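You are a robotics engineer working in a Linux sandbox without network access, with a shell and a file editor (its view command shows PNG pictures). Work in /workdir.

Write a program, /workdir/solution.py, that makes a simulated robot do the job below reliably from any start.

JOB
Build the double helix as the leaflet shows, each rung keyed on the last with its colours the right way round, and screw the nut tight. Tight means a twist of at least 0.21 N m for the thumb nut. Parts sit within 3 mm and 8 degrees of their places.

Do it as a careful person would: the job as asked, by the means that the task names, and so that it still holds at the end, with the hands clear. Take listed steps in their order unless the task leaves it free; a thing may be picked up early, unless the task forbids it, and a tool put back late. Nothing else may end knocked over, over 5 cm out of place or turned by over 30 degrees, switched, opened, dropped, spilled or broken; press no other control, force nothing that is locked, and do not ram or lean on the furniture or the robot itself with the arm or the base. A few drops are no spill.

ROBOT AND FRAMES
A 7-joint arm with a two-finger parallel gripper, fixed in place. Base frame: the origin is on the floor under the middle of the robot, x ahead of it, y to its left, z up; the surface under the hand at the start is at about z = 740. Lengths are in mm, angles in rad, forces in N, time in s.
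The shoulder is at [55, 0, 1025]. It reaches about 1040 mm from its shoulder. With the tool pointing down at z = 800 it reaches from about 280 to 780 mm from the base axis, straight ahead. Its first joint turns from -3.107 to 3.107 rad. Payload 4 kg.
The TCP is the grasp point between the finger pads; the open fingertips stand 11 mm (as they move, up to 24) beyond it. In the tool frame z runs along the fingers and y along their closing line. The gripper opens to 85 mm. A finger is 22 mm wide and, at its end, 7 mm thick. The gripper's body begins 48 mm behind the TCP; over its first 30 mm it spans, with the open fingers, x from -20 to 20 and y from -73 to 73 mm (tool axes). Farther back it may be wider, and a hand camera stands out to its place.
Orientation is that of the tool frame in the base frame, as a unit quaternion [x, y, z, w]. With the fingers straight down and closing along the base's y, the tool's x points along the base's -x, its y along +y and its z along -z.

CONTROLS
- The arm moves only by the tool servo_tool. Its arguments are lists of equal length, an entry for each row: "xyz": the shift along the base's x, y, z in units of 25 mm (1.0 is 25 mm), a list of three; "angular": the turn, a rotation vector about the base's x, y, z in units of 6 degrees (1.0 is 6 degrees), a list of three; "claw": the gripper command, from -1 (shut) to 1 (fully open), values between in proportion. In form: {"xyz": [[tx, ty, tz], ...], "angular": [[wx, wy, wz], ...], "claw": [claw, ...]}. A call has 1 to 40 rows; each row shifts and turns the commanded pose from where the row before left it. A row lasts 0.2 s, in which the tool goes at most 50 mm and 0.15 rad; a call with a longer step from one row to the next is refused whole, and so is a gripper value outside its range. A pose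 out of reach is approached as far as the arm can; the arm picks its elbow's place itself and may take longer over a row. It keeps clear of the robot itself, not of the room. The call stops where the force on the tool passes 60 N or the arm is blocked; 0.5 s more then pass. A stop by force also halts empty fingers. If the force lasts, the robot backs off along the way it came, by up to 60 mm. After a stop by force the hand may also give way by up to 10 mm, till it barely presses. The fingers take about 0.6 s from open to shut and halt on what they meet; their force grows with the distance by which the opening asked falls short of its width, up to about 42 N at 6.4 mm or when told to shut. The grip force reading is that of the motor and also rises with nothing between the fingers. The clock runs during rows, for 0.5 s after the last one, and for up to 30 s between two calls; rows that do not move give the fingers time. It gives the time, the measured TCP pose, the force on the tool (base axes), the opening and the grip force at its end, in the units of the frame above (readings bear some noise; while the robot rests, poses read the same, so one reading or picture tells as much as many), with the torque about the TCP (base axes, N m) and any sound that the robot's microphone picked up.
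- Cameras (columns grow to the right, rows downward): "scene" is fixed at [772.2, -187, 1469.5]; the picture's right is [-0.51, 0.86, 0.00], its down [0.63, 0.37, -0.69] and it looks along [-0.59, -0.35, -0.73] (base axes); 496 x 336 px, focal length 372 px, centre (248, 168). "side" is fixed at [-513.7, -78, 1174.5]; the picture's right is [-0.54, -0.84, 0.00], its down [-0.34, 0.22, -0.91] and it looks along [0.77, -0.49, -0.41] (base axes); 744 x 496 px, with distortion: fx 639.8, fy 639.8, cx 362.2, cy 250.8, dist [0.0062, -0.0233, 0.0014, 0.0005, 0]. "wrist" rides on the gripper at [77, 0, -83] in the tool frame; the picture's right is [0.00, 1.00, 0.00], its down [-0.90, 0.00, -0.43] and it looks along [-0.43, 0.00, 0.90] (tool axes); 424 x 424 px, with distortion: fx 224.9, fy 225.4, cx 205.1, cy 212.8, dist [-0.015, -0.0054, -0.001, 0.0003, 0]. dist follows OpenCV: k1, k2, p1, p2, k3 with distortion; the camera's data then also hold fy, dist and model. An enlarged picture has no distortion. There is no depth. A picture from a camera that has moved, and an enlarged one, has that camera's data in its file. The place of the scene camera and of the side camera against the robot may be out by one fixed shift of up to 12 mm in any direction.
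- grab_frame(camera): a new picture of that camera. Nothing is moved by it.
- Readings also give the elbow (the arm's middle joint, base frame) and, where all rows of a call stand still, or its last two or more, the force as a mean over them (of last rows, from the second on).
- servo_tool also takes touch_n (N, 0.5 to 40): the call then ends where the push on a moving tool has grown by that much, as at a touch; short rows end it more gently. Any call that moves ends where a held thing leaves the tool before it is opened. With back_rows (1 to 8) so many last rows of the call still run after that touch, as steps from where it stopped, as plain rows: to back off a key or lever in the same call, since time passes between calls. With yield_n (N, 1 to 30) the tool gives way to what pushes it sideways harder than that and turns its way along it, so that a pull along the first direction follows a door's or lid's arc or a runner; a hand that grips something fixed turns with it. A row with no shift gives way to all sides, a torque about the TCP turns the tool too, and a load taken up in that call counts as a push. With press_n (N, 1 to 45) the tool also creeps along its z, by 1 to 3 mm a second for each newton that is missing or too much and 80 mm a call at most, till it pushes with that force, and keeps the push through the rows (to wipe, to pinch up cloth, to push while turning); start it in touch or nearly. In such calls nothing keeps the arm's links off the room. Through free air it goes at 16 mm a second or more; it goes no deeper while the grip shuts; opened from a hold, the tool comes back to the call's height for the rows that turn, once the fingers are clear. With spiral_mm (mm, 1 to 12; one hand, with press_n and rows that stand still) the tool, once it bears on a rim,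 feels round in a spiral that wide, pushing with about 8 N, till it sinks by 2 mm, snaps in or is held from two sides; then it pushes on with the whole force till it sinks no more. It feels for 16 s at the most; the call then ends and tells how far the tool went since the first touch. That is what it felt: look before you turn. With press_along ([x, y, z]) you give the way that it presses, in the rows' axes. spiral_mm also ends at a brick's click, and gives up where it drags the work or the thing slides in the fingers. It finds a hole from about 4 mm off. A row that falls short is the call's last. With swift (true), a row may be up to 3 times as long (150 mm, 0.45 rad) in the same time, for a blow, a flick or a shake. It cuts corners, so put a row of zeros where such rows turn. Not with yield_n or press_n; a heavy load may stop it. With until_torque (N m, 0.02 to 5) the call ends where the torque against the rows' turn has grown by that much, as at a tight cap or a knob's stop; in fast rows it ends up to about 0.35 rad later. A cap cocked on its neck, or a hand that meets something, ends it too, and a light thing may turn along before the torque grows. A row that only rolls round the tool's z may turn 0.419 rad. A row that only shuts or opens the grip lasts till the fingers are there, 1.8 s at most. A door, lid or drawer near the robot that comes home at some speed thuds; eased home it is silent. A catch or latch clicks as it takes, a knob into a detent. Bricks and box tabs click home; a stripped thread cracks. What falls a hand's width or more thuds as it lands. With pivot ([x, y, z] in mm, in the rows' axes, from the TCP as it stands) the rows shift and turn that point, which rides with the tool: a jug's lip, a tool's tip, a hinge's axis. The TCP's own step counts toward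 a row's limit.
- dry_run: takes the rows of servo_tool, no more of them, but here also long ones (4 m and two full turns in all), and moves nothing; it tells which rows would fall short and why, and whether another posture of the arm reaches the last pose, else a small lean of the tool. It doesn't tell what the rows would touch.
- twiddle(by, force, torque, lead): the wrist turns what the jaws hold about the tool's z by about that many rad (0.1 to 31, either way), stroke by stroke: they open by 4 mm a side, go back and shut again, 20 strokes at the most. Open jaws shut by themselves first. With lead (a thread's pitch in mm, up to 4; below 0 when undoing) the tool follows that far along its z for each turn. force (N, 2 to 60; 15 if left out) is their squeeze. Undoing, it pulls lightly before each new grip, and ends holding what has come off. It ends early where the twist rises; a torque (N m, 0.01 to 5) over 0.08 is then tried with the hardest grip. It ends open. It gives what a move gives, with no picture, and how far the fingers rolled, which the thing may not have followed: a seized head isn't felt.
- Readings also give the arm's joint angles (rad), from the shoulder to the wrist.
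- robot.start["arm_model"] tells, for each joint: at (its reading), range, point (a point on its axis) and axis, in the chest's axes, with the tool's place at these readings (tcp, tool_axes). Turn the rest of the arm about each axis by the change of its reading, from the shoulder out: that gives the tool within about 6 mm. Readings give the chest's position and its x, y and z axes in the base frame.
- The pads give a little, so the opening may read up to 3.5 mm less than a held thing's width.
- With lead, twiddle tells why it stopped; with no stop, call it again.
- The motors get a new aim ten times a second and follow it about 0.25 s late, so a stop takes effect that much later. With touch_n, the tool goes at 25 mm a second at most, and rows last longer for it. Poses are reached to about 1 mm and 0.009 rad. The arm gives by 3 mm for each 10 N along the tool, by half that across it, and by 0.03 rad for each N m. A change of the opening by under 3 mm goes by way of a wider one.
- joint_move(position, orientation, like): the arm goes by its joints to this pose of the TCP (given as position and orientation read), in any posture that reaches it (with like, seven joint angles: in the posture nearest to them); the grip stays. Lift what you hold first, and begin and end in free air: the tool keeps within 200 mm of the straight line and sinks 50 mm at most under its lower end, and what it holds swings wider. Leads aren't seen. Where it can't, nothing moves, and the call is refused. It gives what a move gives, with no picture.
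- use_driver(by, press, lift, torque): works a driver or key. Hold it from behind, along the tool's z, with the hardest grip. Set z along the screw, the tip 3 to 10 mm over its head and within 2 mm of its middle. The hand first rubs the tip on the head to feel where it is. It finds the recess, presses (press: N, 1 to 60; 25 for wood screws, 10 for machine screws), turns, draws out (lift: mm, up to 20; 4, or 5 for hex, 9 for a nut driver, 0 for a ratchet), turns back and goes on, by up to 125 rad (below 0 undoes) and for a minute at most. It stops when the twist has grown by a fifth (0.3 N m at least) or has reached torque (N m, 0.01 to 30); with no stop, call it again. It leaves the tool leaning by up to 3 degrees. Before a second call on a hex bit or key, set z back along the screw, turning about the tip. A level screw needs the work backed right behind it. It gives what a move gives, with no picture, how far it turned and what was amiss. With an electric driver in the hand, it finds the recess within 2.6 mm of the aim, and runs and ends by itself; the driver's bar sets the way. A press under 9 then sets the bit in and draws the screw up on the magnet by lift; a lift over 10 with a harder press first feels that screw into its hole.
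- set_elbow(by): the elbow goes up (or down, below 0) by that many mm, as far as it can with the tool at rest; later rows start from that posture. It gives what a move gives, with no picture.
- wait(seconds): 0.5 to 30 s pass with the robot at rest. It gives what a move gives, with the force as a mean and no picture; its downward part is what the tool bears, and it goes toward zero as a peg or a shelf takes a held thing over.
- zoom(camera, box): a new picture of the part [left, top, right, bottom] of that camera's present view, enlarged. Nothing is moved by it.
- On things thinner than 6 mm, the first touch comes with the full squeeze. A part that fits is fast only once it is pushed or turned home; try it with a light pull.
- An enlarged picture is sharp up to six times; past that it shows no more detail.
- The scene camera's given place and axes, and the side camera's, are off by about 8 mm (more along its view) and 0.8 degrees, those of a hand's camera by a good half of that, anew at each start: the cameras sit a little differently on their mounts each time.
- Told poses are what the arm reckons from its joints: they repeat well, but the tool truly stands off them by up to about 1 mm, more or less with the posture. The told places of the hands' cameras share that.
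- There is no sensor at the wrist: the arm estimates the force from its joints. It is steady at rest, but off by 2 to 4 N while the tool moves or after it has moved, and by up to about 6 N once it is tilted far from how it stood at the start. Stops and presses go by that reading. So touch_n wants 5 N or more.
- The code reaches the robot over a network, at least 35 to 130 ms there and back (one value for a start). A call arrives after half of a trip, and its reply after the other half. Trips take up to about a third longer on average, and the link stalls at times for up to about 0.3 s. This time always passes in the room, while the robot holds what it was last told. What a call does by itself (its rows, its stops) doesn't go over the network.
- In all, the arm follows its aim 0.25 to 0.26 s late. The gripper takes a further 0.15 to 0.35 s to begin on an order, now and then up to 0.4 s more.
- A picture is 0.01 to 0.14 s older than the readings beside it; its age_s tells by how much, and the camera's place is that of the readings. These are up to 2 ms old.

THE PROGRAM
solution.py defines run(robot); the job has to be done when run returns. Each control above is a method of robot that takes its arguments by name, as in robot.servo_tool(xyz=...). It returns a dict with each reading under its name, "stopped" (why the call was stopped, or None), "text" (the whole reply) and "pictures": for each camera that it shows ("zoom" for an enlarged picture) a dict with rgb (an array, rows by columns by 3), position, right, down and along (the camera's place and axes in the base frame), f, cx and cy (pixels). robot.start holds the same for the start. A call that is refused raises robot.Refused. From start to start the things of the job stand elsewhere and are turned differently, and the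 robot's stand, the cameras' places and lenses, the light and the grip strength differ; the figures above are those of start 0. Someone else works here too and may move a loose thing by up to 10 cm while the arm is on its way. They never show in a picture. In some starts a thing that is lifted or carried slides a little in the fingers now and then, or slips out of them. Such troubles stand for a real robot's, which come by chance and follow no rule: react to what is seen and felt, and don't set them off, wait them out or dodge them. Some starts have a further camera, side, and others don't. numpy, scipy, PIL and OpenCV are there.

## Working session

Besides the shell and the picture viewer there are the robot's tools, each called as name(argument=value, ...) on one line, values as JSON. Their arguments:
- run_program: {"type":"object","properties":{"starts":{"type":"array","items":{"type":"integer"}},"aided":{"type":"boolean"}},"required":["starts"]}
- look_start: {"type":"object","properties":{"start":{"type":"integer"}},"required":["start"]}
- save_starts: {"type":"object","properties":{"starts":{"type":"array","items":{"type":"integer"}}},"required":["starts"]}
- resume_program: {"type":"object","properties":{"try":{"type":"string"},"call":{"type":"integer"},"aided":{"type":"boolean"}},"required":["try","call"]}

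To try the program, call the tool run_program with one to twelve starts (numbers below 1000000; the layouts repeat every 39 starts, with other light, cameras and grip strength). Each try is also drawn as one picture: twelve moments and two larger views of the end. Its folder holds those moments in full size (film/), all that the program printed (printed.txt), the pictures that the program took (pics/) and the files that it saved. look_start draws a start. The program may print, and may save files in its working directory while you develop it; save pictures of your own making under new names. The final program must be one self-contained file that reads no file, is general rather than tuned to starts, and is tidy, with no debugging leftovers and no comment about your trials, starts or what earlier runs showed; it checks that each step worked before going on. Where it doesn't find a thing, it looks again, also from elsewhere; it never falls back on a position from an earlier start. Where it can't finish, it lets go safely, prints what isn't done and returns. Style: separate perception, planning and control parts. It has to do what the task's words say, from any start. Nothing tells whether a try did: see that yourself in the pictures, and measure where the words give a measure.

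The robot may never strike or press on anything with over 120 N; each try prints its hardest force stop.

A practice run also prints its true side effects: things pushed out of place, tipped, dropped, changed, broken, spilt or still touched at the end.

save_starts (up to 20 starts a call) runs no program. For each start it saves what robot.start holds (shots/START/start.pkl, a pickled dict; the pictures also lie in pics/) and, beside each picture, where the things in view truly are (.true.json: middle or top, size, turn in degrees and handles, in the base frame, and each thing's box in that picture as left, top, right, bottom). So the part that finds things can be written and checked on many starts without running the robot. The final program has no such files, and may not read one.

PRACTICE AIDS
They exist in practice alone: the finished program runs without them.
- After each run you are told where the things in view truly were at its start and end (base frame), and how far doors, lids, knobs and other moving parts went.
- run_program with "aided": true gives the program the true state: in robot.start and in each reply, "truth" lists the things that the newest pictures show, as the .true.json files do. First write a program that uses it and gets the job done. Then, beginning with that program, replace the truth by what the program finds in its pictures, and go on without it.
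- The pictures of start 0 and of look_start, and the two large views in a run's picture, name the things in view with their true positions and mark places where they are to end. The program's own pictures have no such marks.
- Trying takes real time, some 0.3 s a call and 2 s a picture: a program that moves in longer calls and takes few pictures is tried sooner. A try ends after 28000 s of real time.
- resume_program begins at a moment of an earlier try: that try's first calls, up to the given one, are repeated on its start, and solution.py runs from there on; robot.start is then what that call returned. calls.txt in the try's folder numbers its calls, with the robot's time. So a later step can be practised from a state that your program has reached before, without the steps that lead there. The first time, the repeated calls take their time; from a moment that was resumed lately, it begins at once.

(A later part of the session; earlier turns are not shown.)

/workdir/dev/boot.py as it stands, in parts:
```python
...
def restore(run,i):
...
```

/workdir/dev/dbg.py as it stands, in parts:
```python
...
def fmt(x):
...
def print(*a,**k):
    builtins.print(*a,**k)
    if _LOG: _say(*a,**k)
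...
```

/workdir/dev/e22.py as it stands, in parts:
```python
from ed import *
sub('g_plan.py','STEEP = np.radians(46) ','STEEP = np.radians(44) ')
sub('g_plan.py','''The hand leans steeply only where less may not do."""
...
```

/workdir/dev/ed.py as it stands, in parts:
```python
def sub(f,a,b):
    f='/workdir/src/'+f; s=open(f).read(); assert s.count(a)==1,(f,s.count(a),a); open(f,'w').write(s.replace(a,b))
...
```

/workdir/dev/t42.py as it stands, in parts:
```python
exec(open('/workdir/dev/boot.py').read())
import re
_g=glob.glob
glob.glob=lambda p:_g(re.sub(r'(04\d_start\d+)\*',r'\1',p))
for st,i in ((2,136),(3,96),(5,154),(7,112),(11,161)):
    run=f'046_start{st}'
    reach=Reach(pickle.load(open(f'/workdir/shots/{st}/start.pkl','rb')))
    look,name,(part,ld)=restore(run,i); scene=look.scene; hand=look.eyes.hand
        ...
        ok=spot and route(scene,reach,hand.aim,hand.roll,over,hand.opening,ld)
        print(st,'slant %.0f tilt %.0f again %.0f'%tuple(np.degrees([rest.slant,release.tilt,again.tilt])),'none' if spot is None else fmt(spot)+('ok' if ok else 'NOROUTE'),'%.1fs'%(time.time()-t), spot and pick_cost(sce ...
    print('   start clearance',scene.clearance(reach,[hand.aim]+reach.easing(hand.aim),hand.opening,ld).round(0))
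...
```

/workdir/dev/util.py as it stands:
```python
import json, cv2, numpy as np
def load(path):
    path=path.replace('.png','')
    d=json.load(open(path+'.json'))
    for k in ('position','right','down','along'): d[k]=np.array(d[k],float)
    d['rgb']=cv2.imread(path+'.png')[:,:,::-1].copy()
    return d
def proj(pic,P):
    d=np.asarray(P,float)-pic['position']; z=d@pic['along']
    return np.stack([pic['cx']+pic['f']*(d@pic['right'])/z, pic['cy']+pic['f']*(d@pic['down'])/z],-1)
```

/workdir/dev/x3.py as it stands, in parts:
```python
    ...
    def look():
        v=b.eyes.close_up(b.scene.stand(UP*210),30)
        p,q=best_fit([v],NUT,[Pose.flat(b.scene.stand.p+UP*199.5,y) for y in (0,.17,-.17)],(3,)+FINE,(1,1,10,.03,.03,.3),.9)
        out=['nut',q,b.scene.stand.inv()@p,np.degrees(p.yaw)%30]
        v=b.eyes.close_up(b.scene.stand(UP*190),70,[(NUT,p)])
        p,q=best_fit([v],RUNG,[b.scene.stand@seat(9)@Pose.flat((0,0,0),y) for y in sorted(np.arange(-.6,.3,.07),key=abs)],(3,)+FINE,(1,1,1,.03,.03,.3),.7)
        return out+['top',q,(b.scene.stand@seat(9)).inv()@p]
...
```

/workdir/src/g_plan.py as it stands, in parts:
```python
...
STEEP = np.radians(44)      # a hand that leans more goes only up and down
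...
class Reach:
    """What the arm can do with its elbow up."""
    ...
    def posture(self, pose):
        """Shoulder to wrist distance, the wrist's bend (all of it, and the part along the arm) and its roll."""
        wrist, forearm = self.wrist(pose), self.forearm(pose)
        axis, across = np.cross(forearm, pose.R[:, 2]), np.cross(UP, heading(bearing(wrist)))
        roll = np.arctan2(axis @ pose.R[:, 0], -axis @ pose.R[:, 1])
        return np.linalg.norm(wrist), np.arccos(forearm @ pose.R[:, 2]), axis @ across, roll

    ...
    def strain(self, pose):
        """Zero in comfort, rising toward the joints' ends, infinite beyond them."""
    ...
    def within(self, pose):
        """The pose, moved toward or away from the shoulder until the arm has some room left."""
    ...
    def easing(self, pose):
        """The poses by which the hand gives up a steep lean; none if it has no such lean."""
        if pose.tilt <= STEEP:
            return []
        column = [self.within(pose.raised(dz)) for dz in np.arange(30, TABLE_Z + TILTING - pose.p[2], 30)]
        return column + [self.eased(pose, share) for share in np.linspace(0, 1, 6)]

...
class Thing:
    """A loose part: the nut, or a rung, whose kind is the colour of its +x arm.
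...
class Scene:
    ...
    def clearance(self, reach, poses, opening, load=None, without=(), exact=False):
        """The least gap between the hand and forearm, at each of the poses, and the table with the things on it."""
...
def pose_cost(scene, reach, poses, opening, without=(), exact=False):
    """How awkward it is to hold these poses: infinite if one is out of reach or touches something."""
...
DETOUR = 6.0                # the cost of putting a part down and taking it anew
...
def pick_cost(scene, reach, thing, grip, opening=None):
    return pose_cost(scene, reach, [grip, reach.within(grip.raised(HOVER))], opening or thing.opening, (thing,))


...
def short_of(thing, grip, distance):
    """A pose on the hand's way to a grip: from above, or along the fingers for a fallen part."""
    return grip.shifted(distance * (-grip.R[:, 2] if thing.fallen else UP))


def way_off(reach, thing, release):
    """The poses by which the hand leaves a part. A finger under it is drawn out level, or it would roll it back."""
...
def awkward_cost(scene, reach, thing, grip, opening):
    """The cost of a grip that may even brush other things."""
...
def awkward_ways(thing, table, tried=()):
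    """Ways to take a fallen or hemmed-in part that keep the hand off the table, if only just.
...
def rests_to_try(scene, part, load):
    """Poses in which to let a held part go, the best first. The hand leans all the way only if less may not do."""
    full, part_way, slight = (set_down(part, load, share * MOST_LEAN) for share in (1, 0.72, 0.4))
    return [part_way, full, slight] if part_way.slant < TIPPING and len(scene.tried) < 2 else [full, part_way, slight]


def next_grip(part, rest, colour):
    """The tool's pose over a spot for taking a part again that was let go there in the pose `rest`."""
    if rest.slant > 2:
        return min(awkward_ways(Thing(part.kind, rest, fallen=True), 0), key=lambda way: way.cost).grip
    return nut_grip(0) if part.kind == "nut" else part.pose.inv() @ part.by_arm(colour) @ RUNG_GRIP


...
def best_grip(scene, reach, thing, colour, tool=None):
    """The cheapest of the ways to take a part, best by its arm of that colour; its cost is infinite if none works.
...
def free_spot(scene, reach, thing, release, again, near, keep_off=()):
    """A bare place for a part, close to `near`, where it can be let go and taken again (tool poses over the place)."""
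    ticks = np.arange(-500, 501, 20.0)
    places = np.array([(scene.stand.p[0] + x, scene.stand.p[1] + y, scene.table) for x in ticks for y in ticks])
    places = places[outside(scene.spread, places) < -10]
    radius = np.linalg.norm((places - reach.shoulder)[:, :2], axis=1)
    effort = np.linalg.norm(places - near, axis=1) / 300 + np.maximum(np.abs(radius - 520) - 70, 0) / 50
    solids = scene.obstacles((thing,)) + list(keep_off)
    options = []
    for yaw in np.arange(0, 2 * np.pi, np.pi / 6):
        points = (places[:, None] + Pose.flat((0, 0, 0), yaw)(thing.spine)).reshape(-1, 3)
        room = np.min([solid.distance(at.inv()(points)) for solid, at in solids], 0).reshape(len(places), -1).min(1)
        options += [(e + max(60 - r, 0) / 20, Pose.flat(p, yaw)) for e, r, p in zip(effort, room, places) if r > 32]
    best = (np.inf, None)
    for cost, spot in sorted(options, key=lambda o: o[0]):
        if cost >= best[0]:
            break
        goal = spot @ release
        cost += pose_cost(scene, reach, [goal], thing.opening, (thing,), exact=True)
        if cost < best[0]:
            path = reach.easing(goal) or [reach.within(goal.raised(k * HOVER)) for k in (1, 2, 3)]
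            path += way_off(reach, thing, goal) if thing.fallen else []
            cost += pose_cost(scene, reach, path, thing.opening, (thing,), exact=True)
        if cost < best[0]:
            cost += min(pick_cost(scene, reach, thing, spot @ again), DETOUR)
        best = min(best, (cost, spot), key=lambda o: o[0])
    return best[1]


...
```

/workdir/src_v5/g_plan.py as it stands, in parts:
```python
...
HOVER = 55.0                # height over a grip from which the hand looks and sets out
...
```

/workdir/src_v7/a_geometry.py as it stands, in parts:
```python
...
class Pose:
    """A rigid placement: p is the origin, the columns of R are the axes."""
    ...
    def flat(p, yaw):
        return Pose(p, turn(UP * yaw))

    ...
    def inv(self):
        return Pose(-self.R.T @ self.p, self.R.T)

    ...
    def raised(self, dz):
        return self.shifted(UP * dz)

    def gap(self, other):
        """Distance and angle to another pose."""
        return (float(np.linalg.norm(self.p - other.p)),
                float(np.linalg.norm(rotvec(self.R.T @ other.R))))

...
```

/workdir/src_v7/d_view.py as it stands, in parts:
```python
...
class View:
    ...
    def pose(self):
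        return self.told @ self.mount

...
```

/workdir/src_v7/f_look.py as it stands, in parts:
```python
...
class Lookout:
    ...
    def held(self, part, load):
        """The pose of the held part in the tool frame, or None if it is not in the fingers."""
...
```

```bash
cd /workdir; cp -r src src_v8; cat > dev/e23.py <<'E'
from ed import *
sub('g_plan.py','''            cost += min(pick_cost(scene, reach, thing, spot @ again), DETOUR)
''','''            cost_of = awkward_cost if again.tilt > STEEP else pick_cost
            cost += min(cost_of(scene, reach, thing, spot @ again, thing.opening), DETOUR)
''')
E
cat > dev/t43.py <<'E'
exec(open('/workdir/dev/boot.py').read())
import re
_g=glob.glob
glob.glob=lambda p:_g(re.sub(r'(04\d_start\d+)\*',r'\1',p))
for st,i in ((7,244),(7,269),(7,289),(7,307),(7,327)):
    run=f'047_start{st}'
    reach=Reach(pickle.load(open(f'/workdir/shots/{st}/start.pkl','rb')))
    look,name,(part,ld)=restore(run,i); scene=look.scene; hand=look.eyes.hand
    ld=look.held(part,ld)
    for rest in rests_to_try(scene,part,ld)[:1]:
        t=time.time()
        release,again=rest@ld.inv(),next_grip(part,rest,part.kind)
        spot=free_spot(scene,reach,part,release,again,hand.pose.p)
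        print(st,'slant %.0f tilt %.0f again %.0f'%tuple(np.degrees([rest.slant,release.tilt,again.tilt])),fmt(spot),'%.1fs'%(time.time()-t), 'pick',pick_cost(scene,reach,part,spot@again),'awk',awkward_cost(scene,reach,part,spot@again,30), 'strain',reach.strain(spot@again))
        laid=Thing(part.kind,spot@rest,True); sc=copy.copy(scene); sc.things=scene.things+[laid]
        w=best_grip(sc,reach,laid,laid.kind); print('   grip',w.cost,w.grip and fmt(w.grip), w.grip and np.degrees(w.grip.tilt))
    look,name,(thing,)=restore(run,i-1); scene=look.scene; thing=min(scene.things,key=lambda t:t.pose.gap(thing.pose)[0])
    print('   lying',fmt(thing.pose))
    ws=sorted(awkward_ways(thing,scene.table),key=lambda w:w.cost)
    for w in ws[:4]: print('      way %.2f tilt %.0f'%(w.cost,np.degrees(w.grip.tilt)),awkward_cost(scene,reach,thing,w.grip,w.opening),reach.strain(w.grip),np.round(reach.posture(w.grip),2))
E
python dev/t43.py; PYTHONPATH=dev python dev/e23.py; echo ---; python dev/t43.py
```

```text
held 0.89 30.50 <-28.1 0.2 17.3|-0.1 19.0 -0.4>
7 slant 159 tilt 23 again 58 <307.8 -476.5 740.1|0.0 0.0 -60.0> 3.8s pick 0.5830860591586371 awk inf strain 0.2521023058151828
   grip 16.374368834491317 <318.0 -506.2 777.1|20.1 11.9 -53.2> 23.33486398099664
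   lying <-130.1 -557.7 764.1|-23.2 7.3 -95.8>
      way 14.56 tilt 55 inf 0.0 [607.11   1.35   0.61   0.96]
      way 14.56 tilt 55 inf 0.0 [607.11   1.35   0.61  -2.18]
      way 14.57 tilt 55 inf 0.0 [607.68   1.35   0.61   0.96]
      way 14.57 tilt 55 inf 0.0 [607.68   1.35   0.61  -2.18]
held 0.84 21.16 <27.6 0.1 19.3|0.4 20.1 -180.0>
7 slant 158 tilt 23 again 58 <307.8 -476.5 740.1|0.0 0.0 -60.0> 1.1s pick 0.3309251031314583 awk inf strain 0.1377603019318531
   grip 16.372862934482797 <317.7 -506.0 776.9|20.4 11.0 -53.1> 23.162300551282588
   lying <305.9 -476.7 763.8|-22.8 7.0 118.6>
      way 14.65 tilt 55 inf 0.1937841699320753 [705.57   1.81   0.74  -0.69]
      way 14.65 tilt 55 inf 0.1937841699320753 [705.57   1.81   0.74   2.45]
      way 14.66 tilt 55 inf 0.23067323034620138 [706.74   1.82   0.74  -0.69]
      way 14.66 tilt 55 inf 0.23067323034620138 [706.74   1.82   0.74   2.46]
held 0.80 23.50 <-28.8 1.2 18.0|-0.9 18.8 -1.7>
7 slant 160 tilt 23 again 59 <307.8 -476.5 740.1|0.0 0.0 -60.0> 1.6s pick 0.6941934379109848 awk inf strain 0.2745142638713329
   grip 16.369215946689657 <318.1 -506.1 776.9|19.5 11.7 -53.4> 22.744386534317513
   lying <304.0 -477.3 764.1|-23.0 7.1 120.4>
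      way 14.58 tilt 55 inf 0.05384360925443902 [697.48   1.76   0.74   2.44]
      way 14.58 tilt 55 inf 0.05384360925443902 [697.48   1.76   0.74  -0.7 ]
      way 14.59 tilt 55 inf 0.0676655109570909 [698.6    1.77   0.74   2.44]
      way 14.59 tilt 55 inf 0.0676655109570909 [698.6    1.77   0.74  -0.7 ]
held 0.88 24.50 <28.0 -0.3 18.7|0.5 20.1 -179.9>
7 slant 158 tilt 23 again 58 <307.8 -476.5 740.1|0.0 0.0 -60.0> 1.1s pick 0.30795669556376504 awk inf strain 0.1332298376335833
   grip 16.373805219046453 <317.7 -506.0 776.9|20.5 11.0 -53.0> 23.27027840847842
   lying <302.8 -477.3 764.2|-23.0 7.0 120.5>
      way 14.58 tilt 55 inf 0.04550900883857225 [696.73   1.76   0.74   2.44]
      way 14.58 tilt 55 inf 0.04550900883857225 [696.73   1.76   0.74  -0.7 ]
      way 14.59 tilt 55 inf 0.0582714008471171 [697.86   1.77   0.74   2.44]
      way 14.59 tilt 55 inf 0.0582714008471171 [697.86   1.77   0.74  -0.7 ]
held 0.85 27.50 <-28.7 1.0 18.2|-0.8 18.7 -1.4>
7 slant 160 tilt 23 again 59 <307.8 -476.5 740.1|0.0 0.0 -60.0> 1.7s pick 0.7249885467123915 awk inf strain 0.3025594535785093
   grip 16.371172006691573 <318.1 -506.2 777.0|19.6 12.0 -53.3> 22.96853449948581
   lying <303.8 -476.7 764.2|-23.0 7.0 120.7>
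      way 14.57 tilt 55 inf 0.0398455571133308 [696.18   1.76   0.74   2.44]
      way 14.57 tilt 55 inf 0.0398455571133308 [696.18   1.76   0.74  -0.7 ]
      way 14.59 tilt 55 inf 0.051812286114027196 [697.3    1.76   0.74   2.44]
      way 14.59 tilt 55 inf 0.051812286114027196 [697.3    1.76   0.74  -0.7 ]
---
held 0.89 30.50 <-28.1 0.2 17.3|-0.1 19.0 -0.4>
7 slant 159 tilt 23 again 58 <287.8 -496.5 740.1|0.0 0.0 -60.0> 9.4s pick 0.1659518931989757 awk 2.1952651309558084 strain 0.1659518931989757
   grip 16.175372123852917 <319.3 -516.8 773.0|52.7 -5.0 104.1> 52.94445521246197
   lying <-130.1 -557.7 764.1|-23.2 7.3 -95.8>
      way 14.56 tilt 55 inf 0.0 [607.11   1.35   0.61   0.96]
      way 14.56 tilt 55 inf 0.0 [607.11   1.35   0.61  -2.18]
      way 14.57 tilt 55 inf 0.0 [607.68   1.35   0.61   0.96]
      way 14.57 tilt 55 inf 0.0 [607.68   1.35   0.61  -2.18]
held 0.84 21.16 <27.6 0.1 19.3|0.4 20.1 -180.0>
7 slant 158 tilt 23 again 58 <307.8 -516.5 740.1|0.0 0.0 90.0> 9.9s pick inf awk inf strain inf
   grip 16.372862934482797 <313.9 -486.0 776.9|20.4 11.0 96.9> 23.16230055128256
   lying <305.9 -476.7 763.8|-22.8 7.0 118.6>
      way 14.65 tilt 55 inf 0.1937841699320753 [705.57   1.81   0.74  -0.69]
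      way 14.65 tilt 55 inf 0.1937841699320753 [705.57   1.81   0.74   2.45]
      way 14.66 tilt 55 inf 0.23067323034620138 [706.74   1.82   0.74  -0.69]
      way 14.66 tilt 55 inf 0.23067323034620138 [706.74   1.82   0.74   2.46]
held 0.80 23.50 <-28.8 1.2 18.0|-0.9 18.8 -1.7>
7 slant 160 tilt 23 again 59 <227.8 -436.5 740.1|0.0 0.0 120.0> 8.2s pick inf awk 0.4659554734289634 strain 0.0
   grip 14.911179105880162 <193.0 -417.1 772.2|-58.7 3.0 102.9> 58.74343826232163
   lying <304.0 -477.3 764.1|-23.0 7.1 120.4>
      way 14.58 tilt 55 inf 0.05384360925443902 [697.48   1.76   0.74   2.44]
      way 14.58 tilt 55 inf 0.05384360925443902 [697.48   1.76   0.74  -0.7 ]
      way 14.59 tilt 55 inf 0.0676655109570909 [698.6    1.77   0.74   2.44]
      way 14.59 tilt 55 inf 0.0676655109570909 [698.6    1.77   0.74  -0.7 ]
held 0.88 24.50 <28.0 -0.3 18.7|0.5 20.1 -179.9>
7 slant 158 tilt 23 again 58 <307.8 -516.5 740.1|0.0 0.0 90.0> 9.4s pick inf awk inf strain inf
   grip 16.373805219046453 <314.0 -486.0 776.9|20.5 11.0 97.0> 23.27027840847839
   lying <302.8 -477.3 764.2|-23.0 7.0 120.5>
      way 14.58 tilt 55 inf 0.04550900883857225 [696.73   1.76   0.74   2.44]
      way 14.58 tilt 55 inf 0.04550900883857225 [696.73   1.76   0.74  -0.7 ]
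      way 14.59 tilt 55 inf 0.0582714008471171 [697.86   1.77   0.74   2.44]
      way 14.59 tilt 55 inf 0.0582714008471171 [697.86   1.77   0.74  -0.7 ]
held 0.85 27.50 <-28.7 1.0 18.2|-0.8 18.7 -1.4>
7 slant 160 tilt 23 again 59 <287.8 -496.5 740.1|0.0 0.0 -60.0> 9.2s pick 0.18826851322554478 awk 2.400128244651131 strain 0.18826851322554478
   grip 16.232377681640976 <319.4 -516.8 772.7|53.2 -4.8 104.0> 53.39050777124353
   lying <303.8 -476.7 764.2|-23.0 7.0 120.7>
      way 14.57 tilt 55 inf 0.0398455571133308 [696.18   1.76   0.74   2.44]
      way 14.57 tilt 55 inf 0.0398455571133308 [696.18   1.76   0.74  -0.7 ]
      way 14.59 tilt 55 inf 0.051812286114027196 [697.3    1.76   0.74   2.44]
      way 14.59 tilt 55 inf 0.051812286114027196 [697.3    1.76   0.74  -0.7 ]
```

```bash
cd /workdir; cat > dev/t44.py <<'E'
exec(open('/workdir/dev/boot.py').read())
import re
_g=glob.glob
glob.glob=lambda p:_g(re.sub(r'(04\d_start\d+)\*',r'\1',p))
for st,i in ((7,244),(7,269),(7,289)):
    run=f'047_start{st}'
    reach=Reach(pickle.load(open(f'/workdir/shots/{st}/start.pkl','rb')))
    look,name,(thing,)=restore(run,i-1); scene=look.scene; thing=min(scene.things,key=lambda t:t.pose.gap(thing.pose)[0])
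    print('   lying',fmt(thing.pose),'stand',fmt(scene.stand),'leaflet',fmt(scene.leaflet),[fmt(t.pose) for t in scene.things])
    ws=sorted(awkward_ways(thing,scene.table),key=lambda w:w.cost)
    for w in ws[:2]+ws[8:10]:
        poses=[short_of(thing,w.grip,d) for d in (0,12,30)]+[reach.within(short_of(thing,w.grip,HOVER))]
        print('      way %.2f tilt %.0f'%(w.cost,np.degrees(w.grip.tilt)),fmt(w.grip))
        print('        gap',scene.clearance(reach,poses,w.opening,without=(thing,'table'),exact=True).round(0),[round(reach.strain(p),2) for p in poses])
        e=reach.easing(poses[-1])
        print('        ease',scene.clearance(reach,e,w.opening,without=(thing,'table'),exact=True).round(0),[round(reach.strain(p),2) for p in e])
E
python dev/t44.py
```

```text
   lying <-130.1 -557.7 764.1|-23.2 7.3 -95.8> stand <167.8 -536.5 740.3|0.0 0.0 -170.0> leaflet <296.6 -704.8 740.1|0.0 0.0 173.0> ['<5.8 -434.1 759.4|-0.0 -0.1 32.7>', '<-130.1 -557.7 764.1|-23.2 7.3 -95.8>']
      way 14.56 tilt 55 <-148.1 -521.2 771.0|54.8 -3.8 -112.1>
        gap [-146. -156. -171. -191.] [0.0, 0.0, 0.0, 0.0]
        ease [-191. -191. -191.  -88.  -56.  -27.   10.   10.   11.   58.   58.   87.   87.] [0.0, 0.0, 0.0, 0.0, 0.0, 0.0, 0.0, 0.0, 0.0, 0.0, 0.0, 0.0, 0.0]
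      way 14.56 tilt 55 <-148.1 -521.2 771.0|-54.8 3.8 67.9>
        gap [-146. -156. -171. -191.] [0.0, 0.0, 0.0, 0.0]
        ease [-191. -191. -191.  -88.  -56.  -27.   10.   10.   11.   58.   58.   87.   87.] [0.0, 0.0, 0.0, 0.0, 0.0, 0.0, 0.0, 0.0, 0.0, 0.0, 0.0, 0.0, 0.0]
      way 14.69 tilt 55 <-148.1 -521.2 771.0|54.8 -3.8 -112.1>
        gap [-146. -156. -171. -191.] [0.0, 0.0, 0.0, 0.0]
        ease [-191. -191. -191.  -88.  -56.  -27.   11.   11.   11.   61.   91.   90.   93.] [0.0, 0.0, 0.0, 0.0, 0.0, 0.0, 0.0, 0.0, 0.0, 0.0, 0.0, 0.0, 0.0]
      way 14.69 tilt 55 <-148.1 -521.2 771.0|-54.8 3.8 67.9>
        gap [-146. -156. -171. -191.] [0.0, 0.0, 0.0, 0.0]
        ease [-191. -191. -191.  -88.  -56.  -27.   11.   11.   11.   61.   91.   90.   93.] [0.0, 0.0, 0.0, 0.0, 0.0, 0.0, 0.0, 0.0, 0.0, 0.0, 0.0, 0.0, 0.0]
   lying <305.9 -476.7 763.8|-22.8 7.0 118.6> stand <167.8 -536.5 740.3|0.0 0.0 -170.0> leaflet <296.3 -705.0 740.1|0.0 0.0 173.0> ['<305.9 -476.7 763.8|-22.8 7.0 118.6>', '<5.7 -434.0 759.8|-0.2 -0.4 1.6>']
      way 14.65 tilt 55 <341.4 -496.6 770.4|-55.3 4.0 -77.9>
        gap [24. 15. -0. -6.] [0.19, 0.45, 1.26, 0.51]
        ease [ -3.  -1.   4.  93. 119. 130. 142. 146. 150. 159. 170. 172. 172.] [0.37, 0.29, 0.28, 0.28, 0.28, 0.28, 0.29, 0.28, 0.28, 0.28, 0.29, 0.03, 0.0]
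      way 14.65 tilt 55 <341.4 -496.6 770.4|55.3 -4.0 102.1>
        gap [24. 15. -0. -6.] [0.19, 0.45, 1.26, 0.51]
        ease [ -3.  -1.   4.  91.  93. 130. 142. 146. 150. 159. 170. 172. 172.] [0.37, 0.29, 0.28, 0.28, 0.28, 0.28, 0.29, 0.28, 0.28, 0.28, 0.29, 0.03, 0.0]
      way 14.78 tilt 55 <341.4 -496.6 770.4|-55.3 4.0 -77.9>
        gap [24. 15. -0. -6.] [0.19, 0.45, 1.26, 0.51]
        ease [ -3.  -1.   4.  93. 118. 129. 142. 146. 151. 161. 171. 174. 174.] [0.37, 0.29, 0.28, 0.28, 0.28, 0.28, 0.29, 0.28, 0.28, 0.28, 0.29, 0.03, 0.0]
      way 14.78 tilt 55 <341.4 -496.6 770.4|55.3 -4.0 102.1>
        gap [24. 15. -0. -6.] [0.19, 0.45, 1.26, 0.51]
        ease [ -3.  -1.   4.  91.  93. 129. 142. 146. 151. 161. 171. 174. 174.] [0.37, 0.29, 0.28, 0.28, 0.28, 0.28, 0.29, 0.28, 0.28, 0.28, 0.29, 0.03, 0.0]
   lying <304.0 -477.3 764.1|-23.0 7.1 120.4> stand <167.8 -536.5 740.3|0.0 0.0 -170.0> leaflet <296.2 -705.0 740.1|0.0 0.0 173.0> ['<304.0 -477.3 764.1|-23.0 7.1 120.4>', '<5.8 -434.1 759.9|-0.2 0.3 31.8>']
      way 14.58 tilt 55 <340.1 -496.1 770.8|55.0 -4.0 104.0>
        gap [ 25.  15.   0. -13.] [0.05, 0.14, 0.48, 0.6]
        ease [ -9.  -7.  -2.  89.  91. 133. 144. 146. 153. 163. 173. 176. 176.] [0.43, 0.31, 0.28, 0.28, 0.28, 0.28, 0.29, 0.28, 0.28, 0.28, 0.29, 0.09, 0.0]
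      way 14.58 tilt 55 <340.1 -496.1 770.8|-55.0 4.0 -76.0>
        gap [ 25.  15.   0. -13.] [0.05, 0.14, 0.48, 0.6]
        ease [ -9.  -7.  -2.  89. 119. 133. 144. 146. 153. 163. 173. 176. 176.] [0.43, 0.31, 0.28, 0.28, 0.28, 0.28, 0.29, 0.28, 0.28, 0.28, 0.29, 0.09, 0.0]
      way 14.71 tilt 55 <340.1 -496.1 770.8|55.0 -4.0 104.0>
        gap [ 25.  15.   0. -13.] [0.05, 0.14, 0.48, 0.6]
        ease [ -9.  -7.  -2.  89.  91. 133. 145. 146. 154. 165. 174. 178. 178.] [0.43, 0.31, 0.28, 0.28, 0.28, 0.28, 0.29, 0.28, 0.28, 0.28, 0.29, 0.09, 0.0]
      way 14.71 tilt 55 <340.1 -496.1 770.8|-55.0 4.0 -76.0>
        gap [ 25.  15.   0. -13.] [0.05, 0.14, 0.48, 0.6]
        ease [ -9.  -7.  -2.  89. 119. 133. 145. 146. 154. 165. 174. 178. 178.] [0.43, 0.31, 0.28, 0.28, 0.28, 0.28, 0.29, 0.28, 0.28, 0.28, 0.29, 0.09, 0.0]
```

```bash
cd /workdir; cat > dev/t45.py <<'E'
exec(open('/workdir/dev/boot.py').read())
import re
_g=glob.glob
glob.glob=lambda p:_g(re.sub(r'(04\d_start\d+)\*',r'\1',p))
for st,i in ((7,269),(7,289)):
    run=f'047_start{st}'
    reach=Reach(pickle.load(open(f'/workdir/shots/{st}/start.pkl','rb')))
    look,name,(part,ld)=restore(run,i); scene=look.scene; hand=look.eyes.hand
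    ld=look.held(part,ld)
    rest=rests_to_try(scene,part,ld)[0]
    release,again=rest@ld.inv(),next_grip(part,rest,part.kind)
    print(fmt(rest),fmt(release),fmt(again))
    for p in ((227.8,-436.5),(287.8,-496.5),(50,-500)):
      for yaw in range(0,360,30):
        spot=Pose.flat((*p,scene.table),np.radians(yaw))
        a=awkward_cost(scene,reach,part,spot@again,30)
        if np.isfinite(a): print(p,yaw,round(a,2),pose_cost(scene,reach,[spot@release],30,(part,),exact=True),pose_cost(scene,reach,[reach.within((spot@release).raised(k*HOVER)) for k in (1,2,3)]+way_off(reach,part,spot@release),30,(part,),exact=True))
E
python dev/t45.py
```

```text
held 0.84 21.16 <27.6 0.1 19.3|0.4 20.1 -180.0>
<-1.3 -3.5 25.2|20.2 -7.6 -0.0> <29.9 -6.4 37.5|-20.0 -11.1 -173.1> <33.3 18.2 31.2|57.6 -2.8 163.1>
(227.8, -436.5) 300 1.03 inf inf
(287.8, -496.5) 300 2.21 inf 0.42662525338000196
held 0.80 23.50 <-28.8 1.2 18.0|-0.9 18.8 -1.7>
<-1.2 -3.3 25.5|19.3 -7.0 0.0> <30.7 -5.7 36.9|20.0 11.1 4.9> <33.5 18.4 30.7|-58.7 3.0 -17.1>
(227.8, -436.5) 120 0.46 0.6372917004215499 0.052074460940586445
(227.8, -436.5) 300 1.26 inf inf
(287.8, -496.5) 300 2.51 0.22291140854829905 0.36627158905068
```

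```bash
cd /workdir; for f in src/*.py; do b=$(basename $f); case $b in g_plan.py|i_job.py) ;; *) diff -u src_v4/$b $f;; esac; done; dev/final.sh; cp solution.py final_v2.py; awk 'length>120' solution.py; python -m pyflakes solution.py 2>&1 | head; grep -n -i "start \|trial\|run 0\|debug\|TODO" solution.py | head -20
```

```text
--- src_v4/e_detect.py	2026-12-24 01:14:38.590743987 +0000
+++ src/e_detect.py	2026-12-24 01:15:25.149140852 +0000
@@ -45,11 +45,6 @@
         purple = self.at("purple", pose(PURPLE_CORES))
         return purple.sum() / max(len(purple), 9)
 
-    def agreement(self, pose, colour):
-        """How well the colours bear out a rung at that pose, with that colour on its +x arm."""
-        patches = (("purple", PURPLE_CORES), (colour, ARM_TOP), (PARTNER[colour], HALF_TURN(ARM_TOP)))
-        return sum((self.at(name, pose(patch)) - 0.5).sum() / len(patch) for name, patch in patches)
-
     def arm_colour(self, pose):
         """The colour of a rung's +x arm, judged from both arms; None if they do not tell."""
         votes = {name: self.at(name, pose(ARM_TOP)).sum() + self.at(other, pose(HALF_TURN(ARM_TOP))).sum()
--- src_v4/e_fallen.py	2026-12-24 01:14:38.590830727 +0000
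+++ src/e_fallen.py	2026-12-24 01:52:49.821308709 +0000
@@ -18,6 +18,12 @@
     return points
 
 
+def confidence(views, shapes, pose, joint_share):
+    """How well a fit is borne out. Views from afar may disagree a little, so two that each show it well will do."""
+    shares = sorted(fit([view], shapes, pose, (2, 1.2, 0.8), (2, 2, 2, 0.01, 0.01, 0.01))[1] for view in views)
+    return max(joint_share, shares[-2] - 0.18)
+
+
 def find_fallen_rungs(views, table, centre, radius):
     """(colour, pose, confidence) of the rungs around a place. The arms give the line, the purple balls the roll."""
     charts, palettes = [TableMap(view, table + 16, centre, radius) for view in views], list(map(Palette, views))
@@ -38,6 +44,7 @@
                 level = Pose(middle, np.stack([x, y, np.cross(x, y)], 1)) @ Pose(-UP * WHITE_BALL[2])
                 guesses = sorted((level @ rolled(roll) for roll in np.arange(0, 2 * np.pi, 0.3)), key=purple)[:-5:-1]
                 pose, q = best_fit(views, FALLEN_RUNG, guesses, (5, 4, 3, 2, 1.2, 0.8), ANYHOW)
+                q = confidence(views, FALLEN_RUNG, pose, q)
                 if q > SURE and purple(pose) > 0.2 and is_new(pose(UP * 10)):
                     found.append((colour, pose, q))
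     return found
@@ -69,4 +76,5 @@
             pose, q = best_fit(views, FALLEN_NUT, guesses, (5, 4, 3, 2, 1.2, 0.8), (8, 8, 8, 0.15, 0.15, 0.15), 0.9)
             if q > best[1] and np.linalg.norm(pose(UP * 10) - p) < 16 and pose(UP * 10)[2] > table + 6:
                 best = (pose, q)
-    return [("nut", *best)] if best[1] > 0.6 else []
+    q = 0.0 if best[0] is None else confidence(views, FALLEN_NUT, *best)
+    return [("nut", best[0], q)] if q > 0.6 else []
--- src_v4/f_look.py	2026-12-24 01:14:38.590791357 +0000
+++ src/f_look.py	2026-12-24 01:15:25.148923842 +0000
@@ -2,12 +2,8 @@
 # Perception: keeping track of the parts
 # --------------------------------------------------------------------------
 
-FINE = (2, 1, 0.6, 0.4)
 FREE = (10, 10, 10, 0.05, 0.05, 0.05)
 UPRIGHT = (10, 10, 2, 0.003, 0.003, 0.1)
-IN_FINGERS = (10, 3, 10, 0.05, 0.2, 0.05)
-SLIDES = sorted(itertools.product(np.arange(-6, 7) * 0.12, np.arange(-4, 5) * 4, np.arange(-3, 4) * 4),
-                key=lambda slide: np.linalg.norm(np.multiply(slide, (12, 1, 1))))
 RUNG_SPAN = np.array([(-50, 0, 10), (50, 0, 10)], float)
 
 
@@ -151,22 +147,18 @@
 
     def held(self, part, load):
         """The pose of the held part in the tool frame, or None if it is not in the fingers."""
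-        tool, shapes = self.eyes.hand.pose, part.model
-        start = tool @ load
-        if part.kind == "nut":
+        tool, nut = self.eyes.hand.pose, part.kind == "nut"
+        start, rod = tool @ load, [(STAND, self.scene.stand)]
+        if nut:
             view = self.eyes.close_up(start(UP * 10), 26)
         else:
-            view = self.eyes.close_up(start([(0, 0, 17), WHITE_BALL, PURPLE_BALL]), 12)
-        pose, q = fit([view], shapes, start, FINE, IN_FINGERS)
-        if q < 0.65:
-            view = self.eyes.close_up(tool(UP * 20), 65)
-            slid = [tool @ Pose.step((x, 0, z + 18, 0, pitch, 0)) @ Pose(-UP * 18) @ load for pitch, x, z in SLIDES]
-            if part.kind != "nut":
-                palette = Palette(view)
-                slid.sort(key=lambda guess: -palette.agreement(guess, part.kind))
-            pose, q = max((pose, q), best_fit([view], shapes, slid[:40], (4, 3) + FINE, IN_FINGERS), key=lambda f: f[1])
-        trace("held", q, tool.inv() @ pose)
-        return tool.inv() @ pose if q > SURE - 0.05 else None
+            view = self.eyes.close_up(start([(0, 0, 17), WHITE_BALL, PURPLE_BALL]), 12, rod)
+        best = best_supported(view, part.model, [start], FINE)
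+        if best.share < 0.78:
+            view = self.eyes.close_up(tool(UP * 20), 65, () if nut else rod)
+            best = max(best, find_slid(view, part.model, tool, start, nut), key=lambda found: found.support)
+        trace("held", best.share, best.support, tool.inv() @ best.pose)
+        return tool.inv() @ best.pose if best.share > 0.62 and best.support > 10 else None
 
     def stand(self, screens=()):
         """Measure the stand from its base and its tip. Returns the views and the pose, or None."""
--- src_v4/h_control.py	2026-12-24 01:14:38.590819207 +0000
+++ src/h_control.py	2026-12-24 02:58:50.224908001 +0000
@@ -73,6 +73,9 @@
         except self.robot.Refused as refusal:
             print(f"The arm keeps its posture: {refusal}")
 
+    def raise_elbow(self):
+        self.take(self.robot.set_elbow(by=400), anchor=True)
+
     def settle(self):
         self.take(self.robot.wait(seconds=0.6), anchor=True)
 
python3.13: No module named pyflakes
648:                p = self.place(((columns.start + columns.stop - 1) / 2, (rows.start + rows.stop - 1) / 2))
1619:    trial, options = copy.copy(scene), []
1624:            trial.stand = margin
1625:            if outside(scene.spread, margin.p[None])[0] < -30 and stand_is_workable(trial, reach):
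1696:    trial = copy.copy(scene)
1698:        trial.things = [t for t in scene.things if t is not blocker]
1699:        if best_grip(trial, reach, thing, thing.kind).grip is not None:
1820:        start = self.aim
2349:        """Set the nut on the rod's tip and start it on the thread."""
diff: src_v4/e_held.py: No such file or directory
```

```bash
cd /workdir; ls runs | sed 's/.*start//' | sort -n | uniq | tr '\n' ' '; echo; ls shots | sort -n | tr '\n' ' '; echo; python - <<'E'
import ast,re
src=open('solution.py').read(); t=ast.parse(src)
names=[]
for n in ast.walk(t):
    if isinstance(n,(ast.FunctionDef,ast.ClassDef)): names.append(n.name)
for n in t.body:
    if isinstance(n,ast.Assign):
        for x in ast.walk(n):
            if isinstance(x,ast.Name) and isinstance(x.ctx,ast.Store): names.append(x.id)
    if isinstance(n,(ast.Import,ast.ImportFrom)):
        names+= [a.asname or a.name for a in n.names]
print([n for n in set(names) if len(re.findall(r'\b'+n+r'\b',src))<2])
E
sed -n 1,50p solution.py; wc -l solution.py
```

```text
0 1 2 3 4 5 6 7 8 9 10 11 12 13 14 15 16 17 18 19 20 21 22 23 24 25 26 27 28 29 30 31 39 40 41 42 43 44 45 46 47 48 49 50 51 52 53 54 55 56 57 58 78 79 80 81 82 83 84 85 86 87 93 
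0 1 2 3 4 5 6 7 8 9 10 11 12 13 14 15 16 17 18 19 
['__matmul__', '__call__']
"""Build the double helix: ten keyed rungs on the stand's rod, then the thumb nut.

A rung is held by one arm with the hand leaning away from the rod, so that it can be
carried right down to its seat. All fine positions come from fitting models of the parts
to enlarged pictures of the wrist camera, which is first calibrated on the stand.

Perception (Lookout) notes what it sees in the Scene, planning picks grips and routes
from it, and control (Hand, Builder) carries them out and checks each step.

Lengths are in mm, angles in rad, forces in N.
"""

import collections
import copy
import itertools

import cv2
import numpy as np
from scipy import ndimage
from scipy.optimize import brentq, linear_sum_assignment
from scipy.spatial import ConvexHull
from scipy.spatial.transform import Rotation

# The leaflet: the colours of one strand from the bottom up. With the label toward the
# reader it starts on the right and turns anticlockwise, seen from above.
STRAND = ("red", "green", "yellow", "blue", "blue", "red", "green", "yellow", "red", "blue")
PARTNER = {"red": "yellow", "yellow": "red", "green": "blue", "blue": "green"}
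TWIST = np.radians(36)

# The kit.
TABLE_Z = 740.0
HUB_HEIGHT = 17.0
ARM_WIDTH = 14.0
ARM_HEIGHT = 9.0
COLLAR_TOP = 26.0
KEY_HEIGHT = 4.0
ROD_TOP = 214.0
NUT_HEIGHT = 19.0
NUT_WIDTH = 31.0
NUT_SEAT = COLLAR_TOP + len(STRAND) * HUB_HEIGHT + KEY_HEIGHT
THREAD_PITCH = 1.25

EDGE_CONTRAST = 0.012       # the weakest relative change per pixel that counts as an edge
SURE = 0.5                  # the share of an outline that proves a part is there


# --------------------------------------------------------------------------
# Geometry
# --------------------------------------------------------------------------

2448 solution.py
```

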